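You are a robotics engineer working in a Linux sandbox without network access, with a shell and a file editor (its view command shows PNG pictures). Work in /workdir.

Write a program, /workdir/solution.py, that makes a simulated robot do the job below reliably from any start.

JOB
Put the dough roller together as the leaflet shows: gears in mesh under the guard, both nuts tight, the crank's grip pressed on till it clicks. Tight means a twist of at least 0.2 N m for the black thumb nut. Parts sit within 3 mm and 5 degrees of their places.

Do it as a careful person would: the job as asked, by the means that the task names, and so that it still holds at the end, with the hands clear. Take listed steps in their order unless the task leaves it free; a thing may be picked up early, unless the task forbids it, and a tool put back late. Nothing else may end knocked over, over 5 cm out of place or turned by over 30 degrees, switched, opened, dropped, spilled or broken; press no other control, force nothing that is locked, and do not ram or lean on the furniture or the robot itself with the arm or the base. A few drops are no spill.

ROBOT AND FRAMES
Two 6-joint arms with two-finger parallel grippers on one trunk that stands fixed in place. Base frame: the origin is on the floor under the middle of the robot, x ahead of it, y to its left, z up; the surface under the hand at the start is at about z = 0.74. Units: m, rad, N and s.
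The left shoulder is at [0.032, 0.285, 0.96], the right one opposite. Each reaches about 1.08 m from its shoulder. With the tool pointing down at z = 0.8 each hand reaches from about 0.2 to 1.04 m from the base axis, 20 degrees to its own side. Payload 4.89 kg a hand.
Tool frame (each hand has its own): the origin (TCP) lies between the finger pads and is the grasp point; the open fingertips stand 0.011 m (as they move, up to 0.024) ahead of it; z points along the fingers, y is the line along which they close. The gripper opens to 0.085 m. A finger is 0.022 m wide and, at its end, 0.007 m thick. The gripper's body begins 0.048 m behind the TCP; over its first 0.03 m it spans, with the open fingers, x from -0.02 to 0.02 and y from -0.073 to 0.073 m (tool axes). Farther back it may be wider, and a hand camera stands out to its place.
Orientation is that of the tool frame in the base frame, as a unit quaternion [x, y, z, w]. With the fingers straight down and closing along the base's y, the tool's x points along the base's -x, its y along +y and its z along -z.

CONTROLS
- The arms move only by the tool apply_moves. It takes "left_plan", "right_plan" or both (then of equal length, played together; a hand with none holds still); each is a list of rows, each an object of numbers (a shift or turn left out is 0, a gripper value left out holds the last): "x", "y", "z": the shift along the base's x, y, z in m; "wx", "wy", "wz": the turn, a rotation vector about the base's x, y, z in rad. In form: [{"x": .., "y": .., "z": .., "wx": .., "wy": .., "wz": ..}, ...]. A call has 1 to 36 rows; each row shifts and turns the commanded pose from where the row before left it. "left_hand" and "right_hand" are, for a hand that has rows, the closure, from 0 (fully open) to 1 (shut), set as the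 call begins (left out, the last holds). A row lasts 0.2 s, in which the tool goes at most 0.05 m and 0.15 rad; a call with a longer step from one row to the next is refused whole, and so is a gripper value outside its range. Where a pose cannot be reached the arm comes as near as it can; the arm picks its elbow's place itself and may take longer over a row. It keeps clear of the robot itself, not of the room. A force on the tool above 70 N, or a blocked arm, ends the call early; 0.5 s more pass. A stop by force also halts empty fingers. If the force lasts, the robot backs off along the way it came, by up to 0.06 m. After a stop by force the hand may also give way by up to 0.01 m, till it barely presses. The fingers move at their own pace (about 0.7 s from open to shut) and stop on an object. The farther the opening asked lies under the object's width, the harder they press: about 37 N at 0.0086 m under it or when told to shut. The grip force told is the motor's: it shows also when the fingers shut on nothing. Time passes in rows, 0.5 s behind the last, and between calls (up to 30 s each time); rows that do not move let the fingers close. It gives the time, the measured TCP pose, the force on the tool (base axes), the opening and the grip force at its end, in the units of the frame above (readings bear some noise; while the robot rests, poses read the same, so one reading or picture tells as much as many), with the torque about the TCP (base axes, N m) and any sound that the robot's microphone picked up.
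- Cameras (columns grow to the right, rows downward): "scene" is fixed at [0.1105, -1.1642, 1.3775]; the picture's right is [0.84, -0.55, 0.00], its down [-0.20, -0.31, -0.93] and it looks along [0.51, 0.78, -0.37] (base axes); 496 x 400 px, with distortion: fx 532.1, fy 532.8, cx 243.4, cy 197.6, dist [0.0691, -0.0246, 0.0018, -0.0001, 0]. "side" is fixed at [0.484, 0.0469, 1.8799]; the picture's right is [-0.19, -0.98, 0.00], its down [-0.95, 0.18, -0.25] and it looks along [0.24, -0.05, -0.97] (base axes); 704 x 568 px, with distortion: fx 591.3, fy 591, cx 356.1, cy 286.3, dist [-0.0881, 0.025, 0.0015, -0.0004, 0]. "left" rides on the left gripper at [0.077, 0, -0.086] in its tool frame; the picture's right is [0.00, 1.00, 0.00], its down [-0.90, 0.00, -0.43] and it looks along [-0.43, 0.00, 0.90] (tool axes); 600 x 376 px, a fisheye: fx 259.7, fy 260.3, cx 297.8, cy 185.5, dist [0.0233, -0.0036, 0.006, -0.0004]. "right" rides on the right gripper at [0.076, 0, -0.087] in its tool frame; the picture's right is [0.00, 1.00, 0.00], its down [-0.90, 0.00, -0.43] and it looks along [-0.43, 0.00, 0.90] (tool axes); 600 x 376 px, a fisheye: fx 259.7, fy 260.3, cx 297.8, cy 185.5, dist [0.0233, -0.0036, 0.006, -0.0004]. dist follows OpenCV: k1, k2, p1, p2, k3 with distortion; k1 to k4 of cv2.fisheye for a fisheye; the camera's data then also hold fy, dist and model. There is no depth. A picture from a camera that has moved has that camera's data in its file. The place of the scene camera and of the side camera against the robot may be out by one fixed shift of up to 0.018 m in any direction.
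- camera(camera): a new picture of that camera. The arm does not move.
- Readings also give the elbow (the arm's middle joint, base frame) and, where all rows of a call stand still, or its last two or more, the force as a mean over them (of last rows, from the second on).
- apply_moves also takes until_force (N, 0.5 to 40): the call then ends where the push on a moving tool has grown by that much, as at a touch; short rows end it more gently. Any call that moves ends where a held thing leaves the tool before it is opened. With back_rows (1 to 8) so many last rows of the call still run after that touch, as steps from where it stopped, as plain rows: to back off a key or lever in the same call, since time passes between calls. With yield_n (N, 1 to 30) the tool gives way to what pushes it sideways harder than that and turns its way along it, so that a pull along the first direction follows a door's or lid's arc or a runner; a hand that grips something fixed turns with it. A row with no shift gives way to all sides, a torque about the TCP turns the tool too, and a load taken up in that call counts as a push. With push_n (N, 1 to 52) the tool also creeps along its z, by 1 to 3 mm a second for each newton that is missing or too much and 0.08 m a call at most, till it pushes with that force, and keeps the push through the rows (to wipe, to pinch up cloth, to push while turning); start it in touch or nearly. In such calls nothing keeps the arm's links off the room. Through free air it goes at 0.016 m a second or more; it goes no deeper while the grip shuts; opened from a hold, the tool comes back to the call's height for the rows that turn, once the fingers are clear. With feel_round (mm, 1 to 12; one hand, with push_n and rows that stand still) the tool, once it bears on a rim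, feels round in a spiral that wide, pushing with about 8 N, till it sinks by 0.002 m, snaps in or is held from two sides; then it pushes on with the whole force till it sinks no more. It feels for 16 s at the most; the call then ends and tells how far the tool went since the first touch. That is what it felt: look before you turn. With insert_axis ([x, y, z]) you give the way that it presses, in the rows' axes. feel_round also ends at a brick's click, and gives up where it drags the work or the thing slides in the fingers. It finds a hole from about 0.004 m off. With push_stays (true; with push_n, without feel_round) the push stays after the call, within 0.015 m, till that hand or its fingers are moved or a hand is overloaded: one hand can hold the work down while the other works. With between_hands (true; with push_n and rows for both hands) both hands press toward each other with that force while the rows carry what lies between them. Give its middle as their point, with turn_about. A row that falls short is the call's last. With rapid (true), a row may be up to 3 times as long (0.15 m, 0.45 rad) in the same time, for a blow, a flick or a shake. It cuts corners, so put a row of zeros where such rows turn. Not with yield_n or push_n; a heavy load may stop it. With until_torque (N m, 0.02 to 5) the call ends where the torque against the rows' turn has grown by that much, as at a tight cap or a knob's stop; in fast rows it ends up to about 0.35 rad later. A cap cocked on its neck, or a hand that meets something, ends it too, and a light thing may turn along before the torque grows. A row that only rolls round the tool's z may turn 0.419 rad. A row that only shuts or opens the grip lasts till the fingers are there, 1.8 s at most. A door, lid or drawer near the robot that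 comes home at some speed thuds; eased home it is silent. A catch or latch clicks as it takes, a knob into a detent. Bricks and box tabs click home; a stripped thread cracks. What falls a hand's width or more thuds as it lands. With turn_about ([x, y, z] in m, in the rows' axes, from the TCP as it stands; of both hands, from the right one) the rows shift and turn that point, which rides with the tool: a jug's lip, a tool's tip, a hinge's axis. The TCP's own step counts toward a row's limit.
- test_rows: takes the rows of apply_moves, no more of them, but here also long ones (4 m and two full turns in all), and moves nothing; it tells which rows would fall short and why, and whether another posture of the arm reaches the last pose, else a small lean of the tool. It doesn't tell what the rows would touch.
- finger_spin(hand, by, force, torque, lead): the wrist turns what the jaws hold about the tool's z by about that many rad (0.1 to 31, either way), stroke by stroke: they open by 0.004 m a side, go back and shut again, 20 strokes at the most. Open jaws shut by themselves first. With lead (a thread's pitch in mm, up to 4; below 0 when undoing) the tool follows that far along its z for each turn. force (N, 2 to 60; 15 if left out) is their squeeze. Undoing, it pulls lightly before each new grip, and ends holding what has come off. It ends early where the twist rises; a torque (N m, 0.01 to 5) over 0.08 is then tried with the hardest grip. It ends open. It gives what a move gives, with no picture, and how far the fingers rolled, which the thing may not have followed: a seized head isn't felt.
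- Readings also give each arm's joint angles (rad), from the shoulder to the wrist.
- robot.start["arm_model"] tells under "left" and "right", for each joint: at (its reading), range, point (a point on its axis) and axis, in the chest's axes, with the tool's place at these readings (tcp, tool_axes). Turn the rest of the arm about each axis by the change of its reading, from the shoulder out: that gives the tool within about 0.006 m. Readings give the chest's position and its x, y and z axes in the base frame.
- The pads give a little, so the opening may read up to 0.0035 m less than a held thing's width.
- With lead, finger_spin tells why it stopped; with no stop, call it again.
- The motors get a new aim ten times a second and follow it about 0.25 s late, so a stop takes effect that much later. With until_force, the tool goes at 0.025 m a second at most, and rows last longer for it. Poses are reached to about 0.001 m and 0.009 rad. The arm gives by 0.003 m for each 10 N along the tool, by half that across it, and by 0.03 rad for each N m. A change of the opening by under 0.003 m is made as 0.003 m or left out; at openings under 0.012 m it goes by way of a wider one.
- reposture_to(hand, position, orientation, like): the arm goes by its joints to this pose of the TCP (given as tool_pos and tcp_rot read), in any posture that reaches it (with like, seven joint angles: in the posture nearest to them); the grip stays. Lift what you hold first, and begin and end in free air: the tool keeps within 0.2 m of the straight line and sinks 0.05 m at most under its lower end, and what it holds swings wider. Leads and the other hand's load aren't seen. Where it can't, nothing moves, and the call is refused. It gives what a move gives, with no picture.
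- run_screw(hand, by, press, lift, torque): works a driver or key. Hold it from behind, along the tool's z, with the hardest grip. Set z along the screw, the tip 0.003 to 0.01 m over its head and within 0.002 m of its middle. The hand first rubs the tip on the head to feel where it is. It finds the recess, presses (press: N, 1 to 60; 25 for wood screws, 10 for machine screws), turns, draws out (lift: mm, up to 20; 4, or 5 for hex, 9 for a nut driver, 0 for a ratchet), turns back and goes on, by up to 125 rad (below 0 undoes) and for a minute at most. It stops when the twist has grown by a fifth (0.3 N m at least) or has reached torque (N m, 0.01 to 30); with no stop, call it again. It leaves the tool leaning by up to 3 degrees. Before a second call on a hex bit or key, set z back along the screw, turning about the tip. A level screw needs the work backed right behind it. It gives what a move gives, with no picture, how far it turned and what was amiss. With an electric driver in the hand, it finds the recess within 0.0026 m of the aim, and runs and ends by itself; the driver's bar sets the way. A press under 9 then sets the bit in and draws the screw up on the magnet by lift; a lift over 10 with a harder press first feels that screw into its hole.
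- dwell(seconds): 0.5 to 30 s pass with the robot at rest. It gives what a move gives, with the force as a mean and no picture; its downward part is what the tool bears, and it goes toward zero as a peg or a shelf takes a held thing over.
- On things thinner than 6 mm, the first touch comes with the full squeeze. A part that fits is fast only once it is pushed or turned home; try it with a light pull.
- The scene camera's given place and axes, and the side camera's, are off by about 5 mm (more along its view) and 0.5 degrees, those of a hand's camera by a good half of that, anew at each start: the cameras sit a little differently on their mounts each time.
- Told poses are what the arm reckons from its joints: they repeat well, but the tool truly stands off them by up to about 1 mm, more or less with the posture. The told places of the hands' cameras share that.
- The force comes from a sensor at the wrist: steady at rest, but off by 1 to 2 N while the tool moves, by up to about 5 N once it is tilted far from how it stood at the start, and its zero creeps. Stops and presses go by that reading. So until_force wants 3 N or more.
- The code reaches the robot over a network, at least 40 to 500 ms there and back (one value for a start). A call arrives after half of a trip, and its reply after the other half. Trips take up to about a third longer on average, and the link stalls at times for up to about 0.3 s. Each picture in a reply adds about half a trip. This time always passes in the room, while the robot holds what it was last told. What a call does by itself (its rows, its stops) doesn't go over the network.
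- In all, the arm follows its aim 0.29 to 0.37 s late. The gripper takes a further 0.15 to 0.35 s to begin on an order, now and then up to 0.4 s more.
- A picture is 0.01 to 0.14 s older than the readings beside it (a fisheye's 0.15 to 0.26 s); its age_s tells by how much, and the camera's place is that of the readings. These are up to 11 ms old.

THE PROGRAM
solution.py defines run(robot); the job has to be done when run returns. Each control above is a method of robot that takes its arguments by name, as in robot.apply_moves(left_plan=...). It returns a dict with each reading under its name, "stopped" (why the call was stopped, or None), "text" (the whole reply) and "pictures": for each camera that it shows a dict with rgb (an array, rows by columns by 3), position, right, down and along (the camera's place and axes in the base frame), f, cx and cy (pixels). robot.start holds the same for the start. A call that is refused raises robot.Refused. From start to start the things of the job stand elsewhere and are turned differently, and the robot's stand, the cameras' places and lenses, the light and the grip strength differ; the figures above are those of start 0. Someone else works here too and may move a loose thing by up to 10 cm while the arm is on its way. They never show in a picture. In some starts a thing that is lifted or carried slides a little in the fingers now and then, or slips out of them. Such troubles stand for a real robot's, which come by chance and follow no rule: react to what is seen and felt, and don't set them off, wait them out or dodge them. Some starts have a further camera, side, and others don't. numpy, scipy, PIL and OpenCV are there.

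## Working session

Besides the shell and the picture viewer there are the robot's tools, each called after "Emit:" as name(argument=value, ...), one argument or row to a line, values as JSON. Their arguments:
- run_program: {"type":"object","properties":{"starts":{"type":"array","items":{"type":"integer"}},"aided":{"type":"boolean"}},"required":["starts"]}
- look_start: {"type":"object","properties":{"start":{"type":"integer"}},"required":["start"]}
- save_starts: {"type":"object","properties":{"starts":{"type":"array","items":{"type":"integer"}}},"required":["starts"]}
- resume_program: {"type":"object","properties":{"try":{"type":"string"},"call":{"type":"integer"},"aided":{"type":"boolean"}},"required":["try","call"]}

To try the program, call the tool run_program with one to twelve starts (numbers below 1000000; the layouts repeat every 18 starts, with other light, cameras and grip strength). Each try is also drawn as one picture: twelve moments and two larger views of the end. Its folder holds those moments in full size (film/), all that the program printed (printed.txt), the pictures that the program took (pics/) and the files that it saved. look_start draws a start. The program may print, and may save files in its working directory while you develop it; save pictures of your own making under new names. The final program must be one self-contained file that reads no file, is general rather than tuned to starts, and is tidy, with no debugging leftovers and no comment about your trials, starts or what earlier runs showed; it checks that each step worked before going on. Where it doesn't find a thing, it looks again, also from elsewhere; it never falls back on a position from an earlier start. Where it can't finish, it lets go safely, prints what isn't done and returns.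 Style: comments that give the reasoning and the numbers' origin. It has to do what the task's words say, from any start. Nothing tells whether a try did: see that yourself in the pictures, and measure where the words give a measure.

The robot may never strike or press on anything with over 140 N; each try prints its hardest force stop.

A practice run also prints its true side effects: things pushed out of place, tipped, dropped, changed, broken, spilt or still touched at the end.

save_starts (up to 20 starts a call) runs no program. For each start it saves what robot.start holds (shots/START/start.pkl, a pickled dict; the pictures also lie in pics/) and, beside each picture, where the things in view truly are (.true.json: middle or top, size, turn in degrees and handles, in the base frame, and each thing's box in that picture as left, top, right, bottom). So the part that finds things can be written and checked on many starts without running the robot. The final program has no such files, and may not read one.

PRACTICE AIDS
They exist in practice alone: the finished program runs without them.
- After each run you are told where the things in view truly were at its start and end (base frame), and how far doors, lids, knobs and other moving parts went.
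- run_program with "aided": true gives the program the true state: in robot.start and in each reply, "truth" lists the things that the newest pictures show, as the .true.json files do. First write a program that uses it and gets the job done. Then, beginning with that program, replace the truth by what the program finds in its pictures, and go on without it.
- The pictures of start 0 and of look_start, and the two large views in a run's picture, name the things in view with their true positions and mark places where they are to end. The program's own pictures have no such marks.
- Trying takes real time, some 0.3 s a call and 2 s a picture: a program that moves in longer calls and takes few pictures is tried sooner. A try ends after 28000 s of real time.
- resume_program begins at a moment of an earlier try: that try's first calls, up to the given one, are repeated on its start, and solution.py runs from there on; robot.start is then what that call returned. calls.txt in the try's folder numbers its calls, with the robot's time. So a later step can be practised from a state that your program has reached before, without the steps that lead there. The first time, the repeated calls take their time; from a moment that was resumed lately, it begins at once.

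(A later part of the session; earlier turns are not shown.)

```bash
cd /workdir; cat src/e_parts.py src/o_places.py
```

```text
# ---------------------------------------------------------------------------------------------
# The parts. All sizes (mm) were measured by fitting these shapes to close-up pictures.
# The frame's origin is on the table midway between the posts; its x runs to the gears' end.
# ---------------------------------------------------------------------------------------------

BASE_TOP, LEDGE, POST_TOP, STUD_TOP = 14.0, 104.0, 166.0, 186.5
POST_X, STUD_Y = 82.0, 20.0
# Heights at which the fitted parts come to rest.
DRIVE_AXIS, BRONZE_FOOT, TOP_AXIS = 98.1, 104.8, 133.8
KEEPER_FOOT, PLATE_FOOT, NUT_FOOT = 140.8, 166.7, 174.9
# Where the drive roller's hexagon begins, and where the crank's hub comes to rest on it.
SHOULDER, HUB_FACE = -94.0, -95.0
CRANK_THROW, CRANK_THICKNESS, GRIP_LENGTH = 68.0, 9.0, 55.9


def notched(side, seat, top, half_width, chamfer, x0, x1):
    """One side of a shaft's seat: a wall with a chamfered lip and a bevel at its foot."""
    wall = [(6.4, seat), (half_width, seat), (half_width, top), (6.4 + chamfer, top), (6.4, top - chamfer)]
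    bevel = [(6.4, seat), (3.0, seat), (6.4, seat + 3.4)]
    return [prism([(side * y, z) for y, z in section], x0, x1, "x") for section in (wall, bevel)]


def frame_shape():
    solids = [prism(rounded(-97.8, 129.8, -94.9, 94.9, 11.5), 0, BASE_TOP + 0.1),
              box(98.6, 113.6, -23.9, 23.9, BASE_TOP + 0.1, 28.3),
              box(118.9, 124.2, -20, 20, BASE_TOP + 0.1, 28.3)]
    for s in (1, -1):
        x0, x1 = s * 75.4, s * 88.6
        solids += [box(x0, x1, -27.85, 27.85, BASE_TOP + 0.1, 91.3),
                   lathe([(POST_TOP, 3), (STUD_TOP - 1, 3), (STUD_TOP, 2)], (s * POST_X, -s * STUD_Y), creases=(2,))]
        for t in (1, -1):
            prong = [(12.1, LEDGE), (27.85, LEDGE), (27.85, POST_TOP), (14.1, POST_TOP), (12.1, POST_TOP - 2)]
            solids += [prism([(t * y, z) for y, z in prong], x0, x1, "x"),
                       lathe([(BASE_TOP, 4.9), (26, 4.9), (29, 3.1)], (s * 45, t * 60), creases=(0, 1)),
                       *notched(t, 91.3, LEDGE, 27.85, 2, x0, x1)]
    return Shape(solids, step=3)


def hexagon():
    """The drive roller's end, 10 mm across its flats, and the chamfer at its tip."""
    corner = np.arange(6) * np.pi / 3
    section = np.c_[np.cos(corner), np.sin(corner)]
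    rim, tip = along_axis(*5.8 * section.T, -113.5, "x"), along_axis(*4.5 * section.T, -115, "x")
    return [prism(5.8 * section, -113.5, SHOULDER, "x"), Solid(np.r_[rim, tip], [*zip(tip, np.roll(tip, 1, 0))])]


def roller_shape(drive):
    """Along x as in the frame. A tooth points along z; so does a flat of the drive roller's hexagon."""
    solids = [lathe([(-71.6, 15.9), (-70.7, 16.9), (70.7, 16.9), (71.6, 15.9)], axis="x", creases=(1, 2)),
              lathe([(71.6, 6), (96.9, 6)], axis="x"),
              lathe([(SHOULDER if drive else -92.3, 6), (-71.6, 6)], axis="x"),
              lathe([(96.9, 14), (106.9, 14)], axis="x", creases=())]
    solids += hexagon() * drive
    tooth = np.array([(13.5, -2.6), (17, -2.3), (20.2, -0.7), (20.2, 0.7), (17, 2.3), (13.5, 2.6)])
    solids += [prism(tooth @ turn(EZ, 30 * k)[:2, :2], 96.9, 106.9, "x") for k in range(12)]
    return Shape(solids, step=2.5)


def block_shape(height, seat=None):
    solids = [box(-10.45, 10.45, -11.25, 11.25, 0, seat or height)]
    for t in (1, -1):
        solids += [box(s * 7.55, s * 10.45, t * 11.25, t * 17.15, 0, height) for s in (1, -1)]
        if seat:
            solids += notched(t, seat, height, 11.25, 2.6, -10.45, 10.45)
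    return Shape(solids, step=1.5)


def guard_shape():
    """Open below and toward -x."""
    return Shape([box(7.5, 10.5, -27.4, 27.4, 0, 146), box(-10.5, 7.5, -24.4, 24.4, 143, 146),
                  box(-10.5, 7.5, 24.4, 27.4, 0, 146), box(-10.5, 7.5, -27.4, -24.4, 0, 146)], step=3)


def plate_shape():
    return Shape([prism(rounded(-91.9, 91.9, -28, 28, 4), 0, 8)],
                 [ring(radius, z, (s * POST_X, -s * STUD_Y)) for s in (1, -1) for z, radius in ((8, 3.4), (0, 4.5))],
                 step=2.5)


def nut_shape():
    return Shape([lathe([(5, 12.95), (14.4, 12.95)]), lathe([(0, 7.8), (5, 7.8)], creases=(0,))],
                 [ring(3.5, 14.4), ring(4.0, 0)], step=1.5)


def dough_table_shape():
    return Shape([box(-64.9, 64.9, -26, 26, 0, 3), box(-64.9, 64.9, -26, 26, 95.5, 98.5),
                  box(64.9, 68.9, -26, 26, 0, 116), box(-68.9, -64.9, -26, 26, 0, 116)],
                 [ring(5.4, z, (s * 45, 0)) for s in (1, -1) for z in (0, 3)], step=3)


def crank_shape():
    """The hub's socket opens toward -z; the arm runs along x."""
    return Shape([lathe([(0, 11.95), (21.8, 11.95), (22.6, 11.15)], creases=(0, 1)),
                  box(10, 61.5, -7, 7, 0, 8.8), lathe([(0, 9), (8.8, 9)], (CRANK_THROW, 0)),
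                  lathe([(8.8, 4), (38.7, 4), (39.7, 3)], (CRANK_THROW, 0), creases=(0, 2))], step=1.5)


def grip_shape():
    """The bore opens toward -z."""
    return Shape([lathe([(0, 8.95), (32, 11.45), (49.8, 11.45), (GRIP_LENGTH, 7.85)])], [ring(4.3, 0)], step=1.5)


def rack_shape():
    """The board under the rollers, which lie along its x."""
    chocks = [box(x - 5, x + 5, y - 20, y + 20, 8, 17) for x in (-50, 50) for y in (-36, 36)]
    return Shape([box(-75, 75, -65, 65, 0, 8)] + chocks, step=5)


def plate_board_shape():
    """The board under the top plate, with two battens, and a holder at its +x end."""
    battens = [box(x - 6, x + 6, -27, 27, 8, 15.5) for x in (-105, 15)]
    return Shape([box(-150, 150, -33, 33, 0, 8), box(97, 127, -23, 23, 8, 28)] + battens, step=5)


def on_leaflet(y, z, behind=0.0):
    """A point of the card, which leans back along +x by 30 degrees."""
    return (z - 5) * np.tan(np.radians(30)) + behind, y, z


def leaflet_shape():
    """The card on its foot. It is cut into strips, so that boxes fit it closely."""
    def strip(low, high):
        section = [on_leaflet(0, z, behind)[::2] for behind, z in ((0, low), (3, low), (3, high), (0, high))]
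        return prism(section, -210, 210, "y")
    heights = np.linspace(5, 265, 9)
    return Shape([*map(strip, heights, heights[1:]), box(0, 193, -210, 210, 0, 5)], step=12)


# Where the leaflet's pictures show the frame's blue base, as (y, z).
LEAFLET_BLUES = [(160, 180), (82, 178), (0, 178), (-80, 178), (-160, 178), (160, 100), (82, 100), (0, 100),
                 (-82, 100), (-183, 118), (130, 45), (-165, 25), (-165, 63)]


# ---------------------------------------------------------------------------------------------
# The leaflet's steps
# ---------------------------------------------------------------------------------------------

def at(x, y, z):
    return shift(x * MM, y * MM, z * MM)


def offset(x=0.0, y=0.0, z=0.0, roll=0.0):
    """A twist in the frame's axes from a shift (mm) and a roll (degrees) about the rollers' direction."""
    return np.array([x * MM, y * MM, z * MM, np.radians(roll), 0, 0])


# What to try where a part is blocked. The chamfers catch about 1 mm, and the socket about 3 degrees.
BESIDE = [offset(0.9 * x, 0.9 * y) for x, y in ((1, 0), (-1, 0), (0, 1), (0, -1), (2, 0), (-2, 0), (0, 2), (0, -2))]
BESIDE_END_ON = [offset(0, twist[1] / MM, twist[0] / MM) for twist in BESIDE]
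ROLLED = [offset(roll=3.5 * k * s) for k in range(1, 9) for s in (1, -1)]


class Place:
    """Where a part goes and how it gets there, in the frame's axes."""

    def __init__(self, name, kind, seat, way, watch=(0, 0, 0), tries=BESIDE, rest=0):
        """way holds the shifts (mm) from the seat at which the part is lined up by sight; the last is
        some 4 mm short of its first touch. watch is the side from which the camera sees the fit best.
        rest is how much of the way (mm) may be left when a light push no longer moves the part."""
        self.name, self.kind, self.seat, self.watch = name, kind, seat, np.array(watch)
        self.way, self.tries, self.rest = np.array(way) * MM, itertools.cycle(tries), rest * MM
        self.out = unit(self.way[-1])
        self.thing = None

    @property
    def filled(self):
        return self.thing is not None and self.thing.seat is not None

    def engaged(self, frame):
        """Whether the part is somewhere on the last stretch of its way in."""
        if self.thing is None:
            return False
        off = self.offset(frame)
        return np.linalg.norm(np.cross(off, self.out)) < 0.008 and abs(off @ self.out) < self.way[-1] @ self.out

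    def offset(self, frame):
        """The shift of the part's middle from where it belongs."""
        return apply(inverse(frame), self.thing.middle) - apply(self.seat, self.kind.shape.middle)

    def liking(self, frame, tools):
        return 0.5 * (1 - tools[..., :3, 0] @ frame[:3, :3] @ self.watch)

    def stop(self, frame, items):
        return Stop(self.kind, frame @ self.seat, items, self.way @ frame[:3, :3].T,
                    functools.partial(self.liking, frame))


class NutPlace(Place):
    def liking(self, frame, tools):
        """The wrist spins a nut about the tool's own axis, so that has to be the stud's."""
        return np.where(tools[..., 2, 2] < -0.999, 0.0, np.inf)


DRIVE_SEAT = at(0, 0, DRIVE_AXIS)
GRIP_ON_CRANK = at(CRANK_THROW, 0, CRANK_THICKNESS)
# Half of the 30 degrees from tooth to tooth: a gap of the top gear faces a tooth of the lower one.
HALF_PITCH = 15


def crank_seat(roll):
    """The crank on its hexagon, with its socket toward the frame, turned so far from hanging straight down."""
    return DRIVE_SEAT @ turn(EX, roll) @ at(HUB_FACE, 0, 0) @ pose(axes_from(-EX, -EY))


def leaflet_places(kinds):
    """The leaflet's steps 2 to 11 in their order. The ways follow from the measured sizes."""
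    def above(*heights):
        return [(0, 0, height) for height in heights]

    ends = ((1, "at the gears' end"), (-1, "at the crank's end"))
    return [
        Place("drive roller", kinds.drive, DRIVE_SEAT, above(115, 17), watch=EX),
        *(Place(f"bronze block {end}", kinds.bronze, at(s * POST_X, 0, BRONZE_FOOT), above(95, 65.5))
          for s, end in ends),
        Place("top roller", kinds.top, at(0, 0, TOP_AXIS) @ turn(EX, HALF_PITCH), above(80, 28), watch=EX,
              tries=ROLLED[4:6] + BESIDE),
        *(Place(f"keeper {end}", kinds.keeper, at(s * POST_X, 0, KEEPER_FOOT), above(60, 29.5)) for s, end in ends),
        # The guard comes in sideways over its socket, round the gears.
        Place("guard", kinds.guard, at(107.5, 0, BASE_TOP), [(40, 0, 26), (0, 0, 19)], watch=EX),
        # Straight over its place, the plate would hide the whole frame from the camera.
        Place("top plate", kinds.plate, at(0, 0, PLATE_FOOT), [(0, 60, 50), (0, 0, 24)]),
        # A nut that has found its stud sinks 3 mm over it before the thread begins.
        *(NutPlace(f"thumb nut {end}", kinds.nut, at(s * POST_X, -s * STUD_Y, NUT_FOOT), above(42, 16), rest=8)
          for s, end in ends),
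        *(Place("dough table", kinds.table, at(0, s * 60, BASE_TOP), [(0, s * 25, 40), (0, 0, 19)], watch=s * EY)
          for s in (1, -1)),
        Place("crank", kinds.crank, crank_seat(0), [(-50, 0, 0), (-24, 0, 0)],
              tries=ROLLED[:4] + BESIDE_END_ON[:4] + ROLLED[4:]),
        Place("crank's grip", kinds.grip, crank_seat(0) @ GRIP_ON_CRANK, [(-55, 0, 0), (-35, 0, 0)],
              tries=BESIDE_END_ON, rest=15),
    ]


class Touch:
    """Poses from which the shut fingertips can push on something, in the form of a kind's grasps."""

    # They stand this far (mm) short of the touch.
    SHORT = 5

    def __init__(self, tips):
        self.grasps, self.turns = np.array(tips) @ shift(z=-finger_lead(0)), np.eye(4)[None]
        self.widths = self.grasp_costs = np.zeros(len(tips))


# On the grip's end, with the fingers' leading edge (11 mm from their middle) just under its axis.
PUSH = Touch([turn(EX, side) @ at(-Touch.SHORT, 0, -3) @ turn(EY, -lean) @ at(-11, 0, 0) @ DOWN @ turn(EZ, roll)
              for side in range(-45, 46, 15) for lean in range(0, 61, 10) for roll in (0, 180)])


# On the top plate between the nuts, and on the base's free corners at the gears' end.
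HOLD_DOWN = Touch([at(x, y, z + Touch.SHORT + 11 * np.sin(np.radians(lean))) @ turn(EZ, side) @ turn(EY, lean)
                   @ DOWN @ turn(EZ, roll)
                   for x, y, z in ((-30, 0, PLATE_FOOT + 8), (40, 0, PLATE_FOOT + 8), (112, 70, BASE_TOP), (112, -70, BASE_TOP))
                   for lean in (0, 12, 24) for side in range(0, 360 if lean else 1, 45) for roll in range(0, 360, 45)])

# The fingertips come to the grip's end along its axis, over this length.
PUSH_RUN = 0.012


def pressing_stop(frame, grip, items):
    return Stop(PUSH, pose(frame[:3, :3], apply(grip, GRIP_LENGTH * MM * EZ)), items, [-PUSH_RUN * frame[:3, 0]])
```

```bash
cd /workdir; cat dev/lg.sh; dev/lg.sh runs/020_start29 280 380 200
```

```text
#!/bin/sh
# lg.sh RUN FROM TO : the log without the routine lines
awk -v a=${2:-0} -v b=${3:-99999} '{n=substr($1,2)+0} n>=a&&n<=b' $( [ -d /workdir/runs/$1 ] && echo /workdir/runs/$1/log.txt || ls /workdir/runs/$1*/log.txt | head -1) | grep -v "apply [0-9]* {'.*_hand'" | grep -v "{'until_force': \(7.0\|20\)}.* w[0-9.]*  $" | sed 's/the force on the tool changed by as much as was asked.*/FORCE/; s/until_force/uf/; s/  */ /g' | cut -c1-${4:-210}ls: cannot access '/workdir/runs/runs/020_start29*/log.txt': No such file or directory
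```

```bash
cd /workdir; cat dev/sh.py dev/lv.py; ls runs/020_start29 | head -5; ls runs/020_start29 | grep o_ | tr '\n' ' '
```

```text
import sys,glob,cv2,numpy as np
# sh.py RUN cols n n n ... : overlays (o_N) or, with prefix p, raw pictures
run=glob.glob(f'/workdir/runs/{sys.argv[1]}*')[0];cols=int(sys.argv[2]);ims=[]
for a in sys.argv[3:]:
    if a[0]=='p': fs=glob.glob(f'{run}/pics/{int(a[1:]):03d}_*.png')
    else: fs=sorted(glob.glob(f'{run}/o_{int(a):03d}_*.jpg'))[-1:]
    ims+=[cv2.imread(f) for f in fs]
H=max(i.shape[0] for i in ims);Wd=max(i.shape[1] for i in ims)
ims=[cv2.copyMakeBorder(i,0,H-i.shape[0],0,Wd-i.shape[1],0) for i in ims]
while len(ims)%cols: ims.append(0*ims[0])
cv2.imwrite('/workdir/dev/m.png',np.vstack([np.hstack(ims[i:i+cols]) for i in range(0,len(ims),cols)]))
exec(open('/workdir/dev/core.py').read())
import sys,os
from PIL import Image
K=Kinds();KN={k.name:k for k in vars(K).values() if isinstance(k,Kind)}
def rundir(r): return glob.glob(f'/workdir/runs/{r}')[0] if glob.glob(f'/workdir/runs/{r}') else glob.glob(f'/workdir/runs/{r}*')[0]
def load(r,n,off=0):
    d=rundir(r);hand,tool,op,st=pickle.load(open(f'{d}/v_{n:03d}.pkl','rb'))
    vs=sorted(int(f.split('_')[-1][:-4]) for f in glob.glob(d+'/v_*.pkl'));ps=sorted((f for f in glob.glob(d+'/pics/*t.json') if '/000_' not in f and 'true' not in f),key=lambda f:int(f.split('/')[-1].split('_')[0]))
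    f=ps[len(ps)-len(vs)+vs.index(n)];p=json.load(open(f));p['rgb']=np.array(Image.open(f[:-4]+'png').convert('RGB'))
    v=View(hand,p,st['mounts'],tool,op);v.tag=str(n);v.n=n
    W=World.__new__(World);W.kinds=K;W.things=[];W.unseen=[];W.bounds=st['bounds']
    for nm,T,seat,f in st['things']:
        t=Thing(KN[nm],T);t.seat=seat;W.things.append(t)
    v.known=W.items();v.load=st['loads'][hand] and (W.things[st['loads'][hand][0]],st['loads'][hand][1])
    return v,W

def raw(r,*ns,cols=3):
    ims=[]
    for n in ns:
        im=np.ascontiguousarray(load(r,n)[0].rgb[...,::-1]);cv2.putText(im,str(n),(5,18),0,.6,(0,255,255),2);ims.append(im)
    sheet(ims,min(cols,len(ims)))
def tw(A,B,ax=None):
    ax=A[:3,:3] if ax is None else ax
    return twist_between(A,B)@np.kron(np.eye(2),ax)*[1e3,1e3,1e3,57.3,57.3,57.3]
calls.txt
film
film.png
log.txt
o_077_m.jpg
o_077_m.jpg o_080_m.jpg o_086_h.jpg o_091_h.jpg o_097_f.jpg o_103_m.jpg o_106_m.jpg o_111_m.jpg o_115_m.jpg o_125_m.jpg o_128_m.jpg o_134_h.jpg o_138_h.jpg o_141_h.jpg o_148_f.jpg o_153_m.jpg o_157_m.jpg o_163_h.jpg o_165_s.jpg o_168_h.jpg o_173_h.jpg o_182_f.jpg o_187_m.jpg o_190_m.jpg o_196_h.jpg o_201_h.jpg o_208_f.jpg o_213_m.jpg o_216_m.jpg o_222_h.jpg o_227_h.jpg o_233_f.jpg o_238_m.jpg o_242_m.jpg o_248_h.jpg o_253_h.jpg o_259_f.jpg o_264_m.jpg o_267_m.jpg o_274_h.jpg o_278_h.jpg o_282_h.jpg o_286_h.jpg o_290_h.jpg o_297_f.jpg o_302_m.jpg o_305_m.jpg o_311_h.jpg o_319_h.jpg o_328_m.jpg o_332_m.jpg o_335_m.jpg o_341_h.jpg o_344_h.jpg o_349_h.jpg o_352_s.jpg o_356_h.jpg o_360_h.jpg o_362_s.jpg o_368_h.jpg o_377_m.jpg o_381_m.jpg o_386_m.jpg o_392_h.jpg o_397_h.jpg o_403_h.jpg o_405_s.jpg o_407_h.jpg o_413_h.jpg o_415_s.jpg o_419_h.jpg o_421_h.jpg o_425_h.jpg o_427_s.jpg o_431_h.jpg o_436_h.jpg o_438_s.jpg o_441_h.jpg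 o_445_h.jpg o_447_s.jpg o_451_h.jpg o_461_h.jpg o_470_m.jpg o_475_m.jpg o_478_m.jpg o_484_h.jpg o_489_h.jpg o_495_h.jpg o_497_s.jpg o_501_h.jpg o_507_h.jpg o_509_s.jpg o_513_h.jpg o_517_h.jpg o_519_s.jpg o_522_h.jpg o_528_h.jpg o_530_s.jpg o_534_h.jpg o_539_h.jpg o_541_s.jpg o_548_m.jpg o_558_m.jpg o_563_m.jpg o_573_m.jpg o_578_m.jpg o_581_m.jpg o_587_h.jpg o_596_m.jpg o_607_m.jpg o_611_m.jpg o_621_m.jpg 
```

```bash
cd /workdir; dev/lg.sh 020_start29 264 380 200
```

```text
[264] measure guard [262, 264] True q0.81 lead89 [ 0.39 0.08 -0. ] [0.04 0. 0.22]
[264] grab right guard lean0 w54.8 play9 [ 0. 0. 122.]
[267] measure guard [267] True q1.31 lead112 [-0.34 -0.03 -0.03] [ 0.01 0.01 -0.09]
[274] frame q1.10 [-0.96 -0.41 0.24] [-0.02 0.01 0.02]
[274] HELD 1 474 563 [-0.55 0.09 7.65 0.06 1.52 -0.14]
[274] held q0.81 [-0.18 0.21 0.49] [-0.19 -1.37 -0.01]
[277] settle 3 [-0.75 -0.01 -0.6 ] [ 0.24 -0.05 -0.23]
[278] frame q1.13 [-0.04 0.18 -0.07] [ 0.01 -0. -0.05]
[278] HELD 1 467 551 [-0.27 0.08 7.15 -0.02 1.45 -0.12]
[278] held q0.83 [-0.2 0.05 0.27] [ 0.06 0.01 -0.02]
[280] settle 2 [ 0.51 -0.25 -0.22] [-0. 0.15 -0.16]
[282] frame q1.14 [ 0.2 -0.04 -0.27] [-0.01 -0.01 0.03]
[282] HELD 1 498 588 [-0.01 0.06 6.73 0.09 1.75 0.39]
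[282] held q0.89 [3.14 0.07 0.13] [-0.07 2.83 -0.08]
[285] settle 3 [0.05 0.59 1.85] [ 0.34 0.06 -0.12]
[286] frame q1.07 [-0.13 -0.06 0.33] [ 0.01 0.01 -0.01]
[286] HELD 1 558 662 [-0.15 0.05 6.33 0.11 2.32 0.27]
[286] held q0.72 [ 3.52 0.08 -0. ] [-0.11 2.45 -0.04]
[289] settle 3 [-0.41 0.55 1.53] [ 0.13 -0.54 0.15]
[290] frame q1.07 [-0.16 -0.17 -0.02] [-0. -0. 0.03]
[290] HELD 1 597 698 [0.06 0.06 6.18 0.12 2.56 0.29]
[290] held q0.73 [ 1.87 0.22 -0.11] [-0.2 1.72 -0.02]
[293] settle 3 [0.43 0.18 0.86] [ 0.31 -0.03 -0.08]
[294] . apply 25 {'uf': 8.0} t=824.1 F[-0.4 1.1 0.3] M[-0.11 -0.17 -0.01] w54.8 stopped in row 23 (right hand): FORCE
[294] enter [0. 0. 0. 0.] 1.0
[297] frame q0.97 [ 0.29 0.11 -0.36] [-0. -0.01 -0.01]
[297] fitted guard q0.70 [ 0.43 -3.49 -0.24] [-1.82 0.28 0.16] seat [107.93 -3.49 13.76]
[297] STEP do top plate t=828.3 cpu74
[302] measure top plate [300, 302] True q1.09 lead0 [-0.1 0.29 -0.02] [-0.04 -0. 0.3 ]
[302] grab right top plate lean15 w56.0 play9 [ 1.29 0. -0.83]
[305] measure top plate [305] True q1.12 lead0 [-0.23 0.06 -0.04] [-0. 0. -0.21]
[311] frame q0.90 [0.23 0.04 0.14] [ 0.01 0.01 -0.06]
[311] HELD 1 76 77 [ 0.01 -0.01 0.12 -0. -0.05 -0. ]
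[311] held q1.12 [0.62 0.2 0.34] [ 0.08 -0.33 0.14]
[314] settle 3 [-0.3 0.14 -0.14] [-0.02 0.3 -0.07]
[316] frame q0.00 [0. 0. 0.] [0. 0. 0.]
[317] SETBACK the frame is not where it was < do fill fit_in enter line_up locate_frame >
[317] set_down right [ 753.79 -264.92 755.63]
[319] HELD 1 77 79 [ 0.01 0.01 0.23 0.06 -0.08 -0.01]
[319] held q1.12 [0.65 0.02 1.99] [-0.12 -0.03 0.03]
[321] . apply 22 {'uf': 5.0} t=890.1 F[-0.3 0.7 -1. ] M[-0.16 -0.01 -0.01] w55.9 stopped in row 22 (right hand): FORCE
[328] measure frame [326, 328] True q1.04 lead30 [-0.47 -0.56 0.27] [-0.03 -0.05 0.12]
[328] STEP do top plate t=906.9 cpu77
[332] measure top plate [330, 332] True q1.14 lead0 [-0.92 0.49 -0.08] [ 0.03 -0. 0.29]
[332] grab right top plate lean15 w56.0 play9 [ 1.29 0. -0.83]
[335] measure top plate [335] True q1.15 lead0 [ 0.02 -0.37 -0. ] [ 0.02 -0.01 -0.21]
[341] frame q1.12 [-0.11 0.33 -0.09] [-0.04 0.04 -0.03]
[341] HELD 1 39 40 [ 0.01 -0.02 0.24 0. 0.05 -0. ]
[341] held q0.84 [-0.17 0.21 0.07] [-0.16 0.16 -0.05]
[342] settle 1 [0.1 0.37 0.24] [-0.04 0.03 -0.09]
[344] frame q1.00 [-0.36 -0.1 -0. ] [-0.01 0. 0.02]
[344] HELD 1 44 44 [ 0.14 -0.02 0.24 0.01 -0.14 0.01]
[344] held q0.89 [-0.05 0.01 0.06] [-0.06 0.07 -0.03]
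[346] settle 2 [-0.1 -0.3 0.17] [ 0.02 -0.09 0.22]
[347] . apply 29 {'uf': 8.0} t=958.3 F[ 0.1 1. -0.4] M[-0.24 -0.07 -0.06] w55.9 stopped in row 26 (right hand): FORCE
[347] enter [0. 0. 0. 0.] 2.9
[349] frame q1.10 [ 0.02 0.01 -0.01] [ 0. -0. 0.01]
[349] HELD 1 43 43 [ 0.08 -0.01 0.13 0. -0.12 -0. ]
[352] side 352 [ -85.23 -168.1 68.14] [ 0.79 0.13 1.02 0.01 -0.01 -0.03]
[352] HELD 2 133 134 [ 0.01 0. 0.01 -0.01 -0. -0. ]
[352] held q1.02 [0.29 0.02 0.13] [ 0.31 -2.11 0.25]
[355] settle 3 [-0.02 -0.11 0.37] [-0.02 0.1 0.1 ]
[356] frame q1.24 [ 0.14 -0.21 -0.05] [-0. -0. -0.01]
[356] HELD 1 43 43 [-0.02 -0.03 0.34 -0. 0.12 0.02]
[356] held q0.89 [-0.3 -0.05 0.1 ] [-0.01 0.29 0.07]
[357] settle 1 [-0.29 0.38 0.02] [-0.23 -0.07 0.1 ]
[358] . apply 29 {'uf': 8.0} t=983.9 F[-0.3 2.2 1. ] M[-0.23 -0.09 -0.06] w55.9 stopped in row 17 (right hand): FORCE
[358] enter [0. 0. 0. 0.] 12.7
[360] frame q1.23 [-0.13 0.05 -0.01] [0. 0. 0.02]
[360] HELD 1 44 46 [-0.07 0.02 -0.16 -0.01 0.15 0.02]
[362] side 362 [ -85.56 -167.95 68.26] [ 1.01 0.06 0.94 0.01 -0.02 -0.03]
[362] HELD 2 141 141 [-0. -0. 0. 0.02 0. 0.01]
[362] held q1.05 [ 0.22 0.08 -0.4 ] [-0.49 4.06 -0.27]
[363] settle 1 [-0. -0.22 0.23] [-0.02 0.22 -0.33]
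[364] frame q0.24 [0. 0. 0.] [0. 0. 0.]
[365] SETBACK the frame is not where it was < do fill fit_in enter line_up locate_frame >
[365] set_down right [ 752.87 -264.43 755.56]
[368] HELD 1 -7 49 SLID [-0.96 -0.38 6.39 0.22 3.21 0. ]
[368] held q0.94 [-1.38 -0.01 6.82] [-0.11 -1.02 -0.08]
[370] . apply 22 {'uf': 5.0} t=1016.3 F[-1. 1.5 -2.1] M[-0.2 -0.15 -0.04] w55.9 stopped in row 22 (right hand): FORCE
[377] measure frame [375, 377] True q1.08 lead30 [ 0.04 -0.22 0.11] [-0.01 -0.04 0.05]
[377] STEP do top plate t=1031.5 cpu85
```

```bash
cd /workdir; python3 dev/sh.py 020_start29 3 290 297 311 319 328 344 349 352 356
```

```text
(no output)
```

View /workdir/dev/m.png

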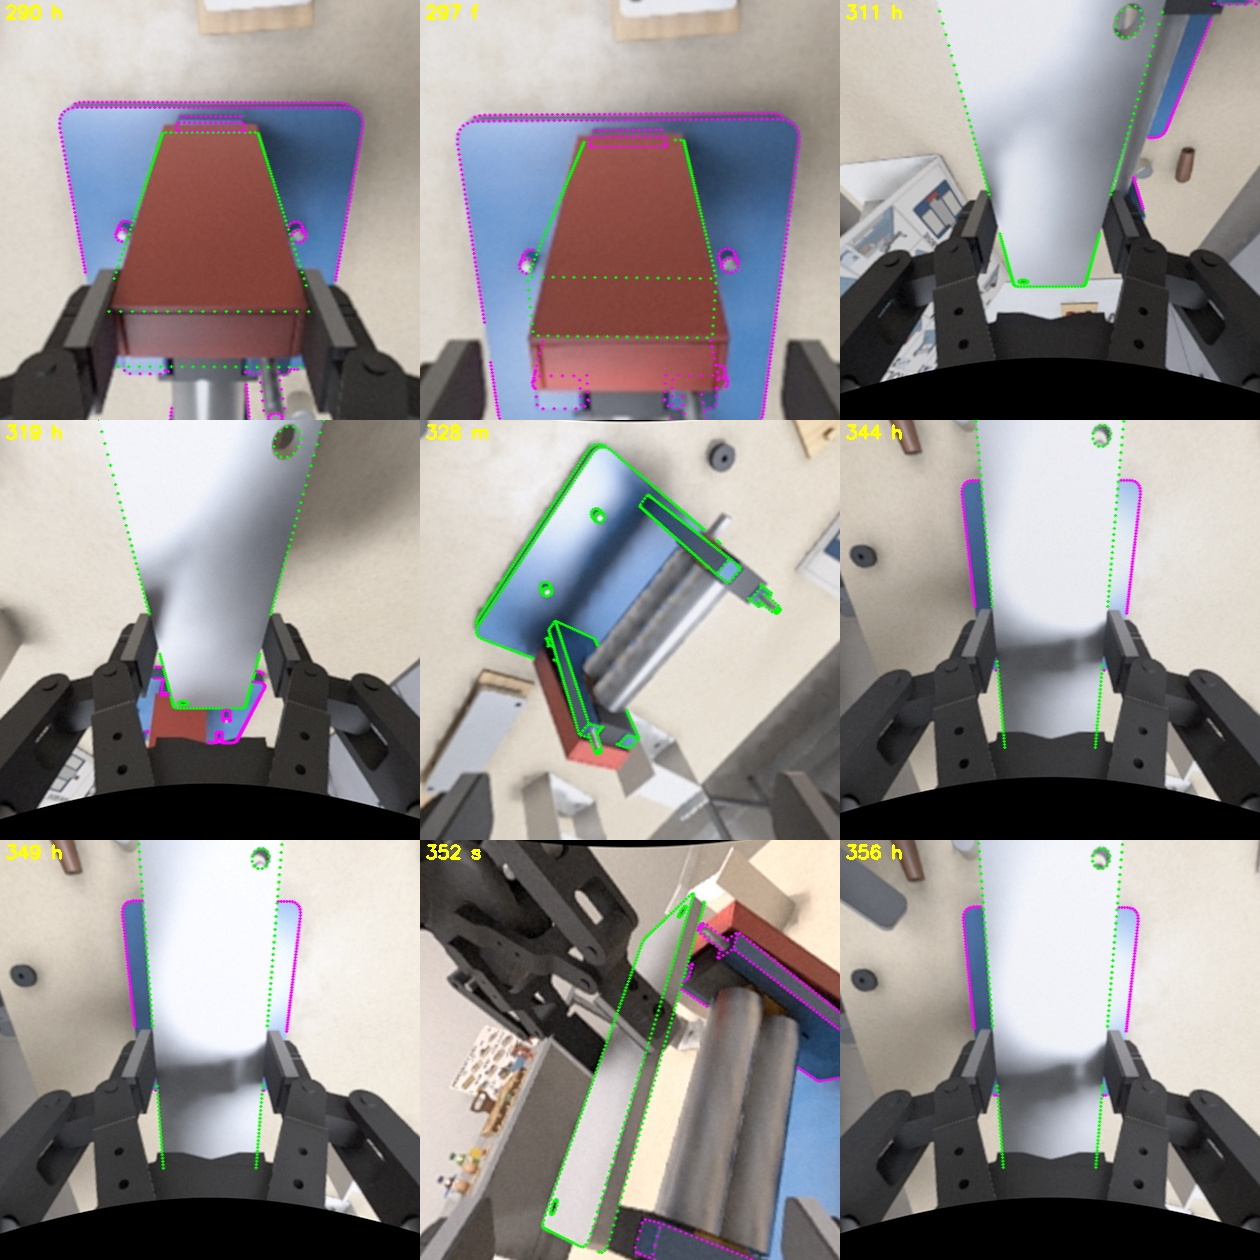

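```bash
cd /workdir; cat src/i_find.py | sed -n 1,175p
```

```text
# ---------------------------------------------------------------------------------------------
# Finding things by outline and colour
# ---------------------------------------------------------------------------------------------

def ramp(value, zero, one):
    return np.clip((value - zero) / (one - zero), 0, 1)


def colour_match(colour, rgb, table):
    """How well pixels match a colour, from 0 to 1. Colours are logarithms of ratios to the table's
    own, which takes out exposure and cast; the bounds enclose what the parts were seen to span."""
    red, light, blue = np.moveaxis(np.log(rgb + 8) - np.log(table + 8), -1, 0)
    red, blue = red - light, blue - light
    cool = blue - red
    if colour == "blue":
        return ramp(cool, 0.25, 0.5)
    if colour == "red":
        return ramp(red, 0.22, 0.38) * ramp(blue, -0.35, -0.2)
    if colour == "gold":
        return ramp(blue, -0.12, -0.3) * ramp(light, 0.1, -0.1)
    if colour == "brown":
        return ramp(red, 0.04, 0.13) * ramp(red, 0.5, 0.38) * ramp(blue, -0.32, -0.2) * ramp(light, -0.25, -0.5)
    if colour == "dark":
        return ramp(light, -0.2, -0.5) * ramp(cool, -0.05, 0.05) * ramp(cool, 0.5, 0.35)
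    if colour == "table":
        return ramp(np.abs(cool), 0.11, 0.05) * ramp(light, -0.5, -0.3)
    if colour == "wood":
        return ramp(cool, -0.06, -0.16) * ramp(light, -0.7, -0.4)
    # Steel and white plastic are just a little cooler than the table, or blown out.
    cooler = np.maximum(ramp(cool, -0.03, 0.08), 0.7 * ramp(rgb.min(-1), 235, 250))
    return cooler * ramp(cool, 0.45, 0.3) * ramp(light, -1.0, -0.6)


class Overhead:
    """What the views show on level planes, as if seen from straight above, in cells of 3 mm."""

    CELL, LAYER, DIRECTIONS = 3 * MM, 8 * MM, 8

    def __init__(self, views, floor, low, high):
        self.views, self.floor, self.low = views, floor, np.array(low)
        self.size = 8 * np.ceil((np.array(high) - low) / self.CELL / 8).astype(int)
        self.maps = {}

    def _warp(self, view, layer):
        """The view's pixels under each cell and their weights, worked out for every eighth cell."""
        x, y = np.meshgrid(*(self.low[k] + self.CELL * (np.arange(0, self.size[k], 8) + 3.5) for k in (0, 1)),
                           indexing="ij")
        points = np.stack([x, y, 0 * x + self.floor + layer * self.LAYER], -1)
        sight = points - view.camera[:3, 3]
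        slant = (sight[..., :2] ** 2).sum(-1) / sight[..., 2] ** 2
        weight = view.worth * np.exp(-slant) / (sight ** 2).sum(-1) * (sight @ view.camera[:3, 2] > 0)
        pixels, weight = (cv2.resize(a.astype(np.float32), tuple(map(int, self.size[::-1])))
                          for a in (view.project(points), weight))
        return pixels, weight * cv2.remap(view.open_pixels, pixels, None, cv2.INTER_NEAREST)

    def _blend(self, layer, measure):
        total, weights = 0, 1e-3
        for view in self.views:
            pixels, weight = self._warp(view, layer)
            if weight.max() > 0:
                total, weights = total + measure(view, pixels) * weight[..., None], weights + weight
        return total / weights[..., None] if np.ndim(total) else np.zeros((*self.size, 2), np.float32)

    @staticmethod
    def _edge_field(view, pixels):
        """Gradients with doubled angles, so that both signs agree, and with their length capped."""
        flat = cv2.remap(view.smooth, pixels, None, cv2.INTER_LINEAR)
        dx, dy = cv2.Sobel(flat, -1, 0, 1, scale=0.125), cv2.Sobel(flat, -1, 1, 0, scale=0.125)
        xx, yy, xy = (cv2.transform(p, np.ones((1, 3))) for p in (dx * dx, dy * dy, dx * dy))
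        return np.dstack([xx - yy, 2 * xy]) / (xx + yy + 10.0 ** 2)[..., None]

    def evidence(self, layer, channel):
        """A map, from 0 to 255, of a colour (by name) or of edges (by their normal's direction)."""
        if (layer, channel) not in self.maps:
            if isinstance(channel, str):
                found = {channel: self._blend(layer, lambda view, pixels: cv2.remap(
                    view.colour(channel), pixels, None, cv2.INTER_LINEAR)[..., None])[..., 0]}
            else:
                field = self._blend(layer, self._edge_field)
                found = {k: 255 * cv2.dilate(field @ np.float32([np.cos(a), np.sin(a)]), np.ones((3, 3)))
                         for k, a in enumerate(np.arange(self.DIRECTIONS) * 2 * np.pi / self.DIRECTIONS)}
            self.maps.update({(layer, k): np.clip(v, 0, 255).astype(np.uint8) for k, v in found.items()})
        return self.maps[layer, channel]

    def _mean_evidence(self, points, channels):
        """For each cell, the mean evidence at these points, taken from that cell."""
        total = np.zeros(self.size, np.uint16)
        for (i, j), z, channel in zip(np.round(points[:, :2] / self.CELL).astype(int), points[:, 2], channels):
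            rows, columns = self.size
            source = self.evidence(int(round(z / self.LAYER)), channel)
            total[max(-i, 0):rows - max(i, 0), max(-j, 0):columns - max(j, 0)] += \
                source[max(i, 0):rows - max(-i, 0), max(j, 0):columns - max(-j, 0)]
        return total * np.float32(1 / 255 / len(points))

    def proposals(self, kind, rest, count, free):
        """The likeliest poses of a kind that lies this way, at cells whose middles pass free()."""
        eye = apply(inverse(rest), 0.7 * EZ)
        points, tangents = kind.shape.outline(eye)
        level = (np.abs(tangents @ rest[2, :3]) < 0.3) & ~kind.shape.hides(eye, points)
        points, tangents = (some(a[level], 60) for a in (points, tangents))
        patches = [(colour, apply(rest, some(inner, 20))) for colour, inner in kind.patches]
        for _, inner in patches:
            inner[:, 2] = np.round(inner[:, 2] / self.LAYER / 2) * self.LAYER * 2
        # Turns in steps that move the farthest point by two cells.
        span = np.linalg.norm(apply(rest, points)[:, :2], axis=1).max()
        best, best_yaw = np.zeros(self.size, np.float32), np.zeros(self.size, np.float32)
        for yaw in np.linspace(0, 360, max(24, int(np.pi * span / self.CELL)), endpoint=False):
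            T = turn(EZ, yaw) @ rest
            along = tangents @ T[:3, :3].T
            normals = np.round(np.arctan2(along[:, 0], -along[:, 1]) / np.pi * self.DIRECTIONS).astype(int)
            score = self._mean_evidence(apply(T, points), (normals % self.DIRECTIONS).tolist())
            for colour, inner in patches:
                score *= 0.15 + self._mean_evidence(apply(turn(EZ, yaw), inner), [colour] * len(inner))
            best_yaw[score > best] = yaw
            best = np.maximum(best, score)
        # Likenesses in the leaflet's print or on the next table have none of our table round them.
        around = (span + 0.02) * np.array([T[:3, 0] for T in spun(EZ, 16)])
        best *= 0.3 + 0.7 * ramp(self._mean_evidence(around, ["table"] * 16), 0.1, 0.45)
        cells = np.argwhere((best == cv2.dilate(best, np.ones((7, 7)))) & (best > 0.05))
        cells = cells[np.argsort(-best[tuple(cells.T)])][:400]
        spots = np.c_[self.low + cells * self.CELL, np.full(len(cells), self.floor)]
        keep = free(spots + apply(rest, kind.shape.middle))
        return [(best[i, j], shift(*spot) @ turn(EZ, best_yaw[i, j]) @ rest)
                for (i, j), spot in zip(cells[keep][:count], spots[keep])]


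def some(rows, count):
    return rows[np.linspace(0, len(rows) - 1, min(count, len(rows))).astype(int)]


def best_views(kind, T, views, others, count):
    """The views that show the most of a thing, and the largest."""
    points = apply(T, some(kind.patches[0][1], 20))
    worth = [view.worth * view.pixels_per_metre(points.mean(0)) ** 2 * view.free(points, others).mean()
             for view in views]
    return [views[k] for k in np.argsort(worth)[::-1][:count] if worth[k] > 0.1 * max(worth)]


def judge(kind, T, views, others):
    """How well the views bear out a kind at T, from 0 to 1, and the weight of the evidence.

    The weight grows with each edge sample that is found and shrinks with each that is missing,
    so it tells between two poses that look much alike."""
    support = np.concatenate([np.zeros(0)] + [edge_support(kind.shape, T, view, others)[0] for view in views])
    shares = []
    for colour, points in kind.patches:
        points = apply(T, points)
        matches = [view.sample(view.colour(colour), view.project(points[free])[None])[0] / 255
                   for view in views for free in [view.free(points, others)] if free.any()]
        shares += [np.concatenate(matches).mean()] if matches else []
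    if len(support) < 8:
        return 0.0, -1e3
    return support.mean() * np.sqrt(min(shares, default=1)), (support - 0.4).sum()


def credit(kind, T, view, others, cell=3):
    """A score that tells between the ways in which a thing may lie. Each cell of 3 x 3 px counts
    once: for the pose if it shows the edge or the colour that it should, else against it."""
    support, pixels = edge_support(kind.shape, T, view, others)
    cells, numbers = np.unique(np.round(pixels / cell), axis=0, return_inverse=True)
    best = np.zeros(len(cells))
    np.maximum.at(best, numbers.ravel(), support)
    colour, radius, back = kind.patches[0][0], kind.shape.radius, inverse(T)
    # Pale parts are too like the table for their outline to tell anything.
    if colour == "pale":
        return (best - 0.4).sum()
    eye, middle = view.camera[:3, 3], apply(T, kind.shape.middle)
    steps = np.arange(-1.3 * radius, 1.3 * radius, cell / view.pixels_per_metre(middle))
    rays = middle - eye + np.dstack(np.meshgrid(steps, steps)).reshape(-1, 2) @ axes_from(middle - eye, (3, 5, 1)).T[:2]
    rays = rays[kind.shape.hides(apply(back, eye), apply(back, eye + 2 * rays), 0)]
    fronts = eye + rays * max(0.2, 1 - radius / np.linalg.norm(middle - eye))
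    pixels = view.project(np.r_[[middle], fronts[view.free(fronts, others)]])[None]
    matches = view.sample(view.colour(colour), pixels) / 255 - 0.5
```

```bash
cd /workdir; cat src/d_view.py
```

```text
# ---------------------------------------------------------------------------------------------
# Pictures, and fitting shapes to their edges
# ---------------------------------------------------------------------------------------------

class View:
    """One picture. Its camera is the told one, corrected by the mount that was measured for it."""

    def __init__(self, name, picture, mounts, tool=None, opening=None, known=()):
        """known holds the (shape, pose) items that are known to stand on the table."""
        self.name, self.mounts, self.tool, self.opening, self.known = name, mounts, tool, opening, known
        self.rgb = np.asarray(picture["rgb"])
        axes = np.stack([picture[k] for k in ("right", "down", "along")], 1)
        self.told = pose(Rotation.from_matrix(axes).as_matrix(), picture["position"])
        self.focal = np.array([picture["f"], picture.get("fy", picture["f"])])
        self.centre = np.array([picture["cx"], picture["cy"]])
        self.dist = np.r_[picture.get("dist", ()), np.zeros(5)]
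        self.fisheye = picture.get("model") == "fisheye"
        self.slack = np.eye(4)
        self.smooth = cv2.GaussianBlur(self.rgb.astype(np.float32), (0, 0), 0.7)
        self._colours = {}

    def open_pixels(self):
        """1 where the picture shows the room, 0 where it shows the own hand or the lens's rim."""
        rows, columns = np.indices(self.rgb.shape[:2])
        mask = self.inside(np.dstack([columns, rows])).astype(np.uint8)
        for solid in gripper_shape(self.opening).solids:
            outline = cv2.convexHull(self.project(apply(self.tool, solid.corners)).astype(np.int32))
            cv2.fillConvexPoly(mask, outline, 0)
        return cv2.erode(mask, np.ones((11, 11)))

    def table_colour(self):
        """The commonest of the bright, warm colours below the camera: that of the table's top."""
        x, y = np.meshgrid(*[np.linspace(-0.8, 0.8, 40)] * 2)
        eye, rays = self.camera[:3, 3], np.c_[x.ravel(), y.ravel(), -np.ones(x.size)] + 0.5 * self.camera[:3, 2]
        points = eye + rays * (FLOOR - eye[2]) / rays[:, 2:]
        bare = self.free(points, self.known)
        pixels = self.project(points[bare] if bare.sum() > 30 else points)[None]
        colours = self.sample(self.smooth, pixels)[self.sample(self.open_pixels, pixels, cv2.INTER_NEAREST) > 0]
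        light = colours[:, 1]
        colours = colours[light >= 0.72 * np.percentile(light, 85)]
        warmth = (colours[:, 0] + 8) / (colours[:, 2] + 8)
        return np.median(colours[warmth >= np.percentile(warmth, 85) - 0.1], 0)

    @property
    def worth(self):
        """A picture in which the table is blown out shows little of the pale parts."""
        return 1 - 0.8 * ramp(self.table_colour[1], 235, 253)

    def colour(self, name):
        if name not in self._colours:
            self._colours[name] = (255 * colour_match(name, self.smooth, self.table_colour)).astype(np.uint8)
        return self._colours[name]

    @property
    def camera(self):
        return self.told @ self.mounts[self.name] @ self.slack

    def project(self, points):
        x, y, z = np.moveaxis(apply(inverse(self.camera), points), -1, 0)
        k = self.dist
        if self.fisheye:
            radius = np.hypot(x, y) + 1e-12
            angle = np.arctan2(radius, z)
            a2 = np.minimum(angle, 1.4) ** 2
            scale = angle * (1 + a2 * (k[0] + a2 * (k[1] + a2 * (k[2] + a2 * k[3])))) / radius
            return np.stack([x * scale, y * scale], -1) * self.focal + self.centre
        x, y = x / np.maximum(z, 1e-3), y / np.maximum(z, 1e-3)
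        r2 = np.minimum(x * x + y * y, 1.2)
        scale = 1 + r2 * (k[0] + r2 * (k[1] + r2 * k[4]))
        return np.stack([x * scale + 2 * k[2] * x * y + k[3] * (r2 + 2 * x * x),
                         y * scale + 2 * k[3] * x * y + k[2] * (r2 + 2 * y * y)], -1) * self.focal + self.centre

    def pixels_per_metre(self, point):
        return self.focal[0] / np.linalg.norm(point - self.camera[:3, 3])

    def inside(self, pixels, margin=4):
        height, width = self.rgb.shape[:2]
        u, v = pixels[..., 0], pixels[..., 1]
        good = (u > margin) & (u < width - 1 - margin) & (v > margin) & (v < height - 1 - margin)
        if self.fisheye:  # the lens's image circle just fills the picture's width
            good &= np.linalg.norm(pixels - self.centre, axis=-1) < 0.485 * width - margin
        return good

    def sample(self, image, pixels, how=cv2.INTER_LINEAR):
        pixels = pixels.astype(np.float32)
        return cv2.remap(image, pixels[..., 0], pixels[..., 1], how, borderMode=cv2.BORDER_REPLICATE)

    def free(self, points, others):
        """Whether points show in the picture, past the own gripper and the (shape, pose) others."""
        eye = self.camera[:3, 3]
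        good = self.inside(self.project(points))
        blockers = [(shape, T, 0.3 * MM) for shape, T in others]
        if self.tool is not None:
            blockers.append((gripper_shape(self.opening), self.tool, 1.2 * MM))
        for shape, T, grow in blockers:
            back = inverse(T)
            good[good] = ~shape.hides(apply(back, eye), apply(back, points[good]), grow)
        return good

    def visible_edges(self, shape, T, others=()):
        """The shape's edge samples that show here, with their tangents, in the shape's frame."""
        eye = apply(inverse(T), self.camera[:3, 3])
        points, tangents = shape.outline(eye)
        good = np.abs((unit(points - eye) * tangents).sum(1)) < 0.96
        good[good] = self.free(apply(T, points[good]), others)
        good[good] = ~shape.hides(eye, points[good])
        return points[good], tangents[good]

    def edge_frames(self, points, tangents):
        """Pixels, edge normals, and how far each edge moves along its normal per metre of shift."""
        pixels = self.project(points[:, None] + np.r_[np.zeros((1, 3)), 1e-5 * np.eye(3)])
        rates = (pixels[:, 1:] - pixels[:, :1]) / 1e-5
        along = unit(np.einsum("nk,nkj->nj", tangents, rates))
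        normals = np.c_[-along[:, 1], along[:, 0]]
        return pixels[:, 0], normals, np.einsum("nkj,nj->nk", rates, normals)

    def find_edges(self, pixels, normals, reach):
        """The offset (px) of the likeliest edge along each normal, and its strength from 0 to 1."""
        stride = 0.5
        count = int(np.ceil((reach + 1.5) / stride))
        offsets = np.arange(-count, count + 1) * stride
        line = pixels[:, None] + offsets[:, None] * normals[:, None]
        side = 1.2 * np.c_[normals[:, 1], -normals[:, 0]][:, None]
        left, middle, right = (self.sample(self.smooth, line + s * side, cv2.INTER_CUBIC) for s in (-1, 0, 1))
        profile = (left + middle + right) / 3
        slope = np.linalg.norm(profile[:, 2:] - profile[:, :-2], axis=2)
        sideways = np.linalg.norm(right - left, axis=2)[:, 2:-2] / 2.4
        before, here, after = slope[:, :-2], slope[:, 1:-1], slope[:, 2:]
        # An edge counts where it peaks, stands out of the grain and runs the way the model's does.
        strength = here ** 2 / (here ** 2 + 6.0 ** 2 + (2.5 * sideways) ** 2) * ((here >= before) & (here > after))
        merit = strength * (here + 1e-3) ** 0.3 * np.exp(-0.5 * (offsets[2:-2] / (0.7 * reach)) ** 2)
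        pick = np.arange(len(pixels)), merit.argmax(1)
        bend = np.minimum(before[pick] - 2 * here[pick] + after[pick], -1e-6)
        fine = np.clip(0.5 * (before[pick] - after[pick]) / bend, -0.5, 0.5)
        return offsets[2:-2][pick[1]] + fine * stride, strength[pick]

    def edge_terms(self, T, edges, reach):
        """Least-squares terms of edges at pose T: base-frame points, rates, offsets and weights."""
        points = apply(T, edges[0])
        pixels, normals, rates = self.edge_frames(points, edges[1] @ T[:3, :3].T)
        return (points, rates, *self.find_edges(pixels, normals, reach))


def twist_rows(points, rates, origin):
    return np.c_[rates, np.cross(points - origin, rates)]


def robust_step(rows, offsets, strength, scale, prior, pull):
    """A step that fits the offsets, disregarding those that stay far off (Geman-McClure weights)."""
    step = np.zeros(rows.shape[1])
    for width in (2.0 * scale, 1.4 * scale, scale, scale):
        weight = strength / (1 + ((offsets - rows @ step) / width) ** 2) ** 2
        normal = (rows.T * weight) @ rows + np.diag(prior)
        step = np.linalg.solve(normal, (rows.T * weight) @ offsets + prior * pull)
    return step, normal


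def fit(shape, T, views, others, give, reaches, axes=np.eye(3), pivot=None):
    """The pose near T at which the shape's edges best match the views'.

    give holds how far T may be off along (mm) and about (degrees) the three axes, which pass
    through the shape's middle or a pivot in its frame. reaches holds how far (mm) edges are
    looked for in each round."""
    basis = np.kron(np.eye(2), axes)
    # Neighbouring samples err alike, so each counts as if it were 1.5 px off, not 0.3.
    prior = (1.5 / (np.asarray(give, float) * np.repeat([MM, np.pi / 180], 3))) ** 2
    middle = shift(*(shape.middle if pivot is None else pivot))
    start, seen_at, edges = T @ middle, None, []
    for reach in reaches:
        if seen_at is None or np.abs(apply(T, shape.corners) - apply(seen_at, shape.corners)).max() > 1.5 * MM:
            seen_at, edges = T, [(view, view.visible_edges(shape, T, others)) for view in views]
        origin, terms = (T @ middle)[:3, 3], []
        for view, samples in edges:
            if len(samples[0]):
                pixels = float(np.clip(reach * MM * view.pixels_per_metre(origin), 2, 14))
                points, rates, offsets, strength = view.edge_terms(T, samples, pixels)
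                scale = max(0.5, pixels / 3)
                terms.append(np.c_[twist_rows(points, rates, origin) @ basis, offsets, strength, 0 * offsets + scale])
        if not terms:
            break
        terms = np.concatenate(terms)
        step, _ = robust_step(terms[:, :6], *terms[:, 6:].T, prior, twist_between(T @ middle, start) @ basis)
        T = twisted(T @ middle, basis @ step) @ inverse(middle)
    return T


def edge_support(shape, T, view, others):
    """How well the picture bears out each of the shape's visible edge samples, from 0 to 1, and at which pixel."""
    points, tangents = view.visible_edges(shape, T, others)
    if not len(points):
        return np.zeros(0), np.zeros((0, 2))
    pixels, normals, _ = view.edge_frames(apply(T, points), tangents @ T[:3, :3].T)
    offsets, strength = view.find_edges(pixels, normals, 2.5)
    support = strength / (1 + (offsets / 1.1) ** 4)
    return support, pixels + normals * (offsets * (support > 0.3))[:, None]
```

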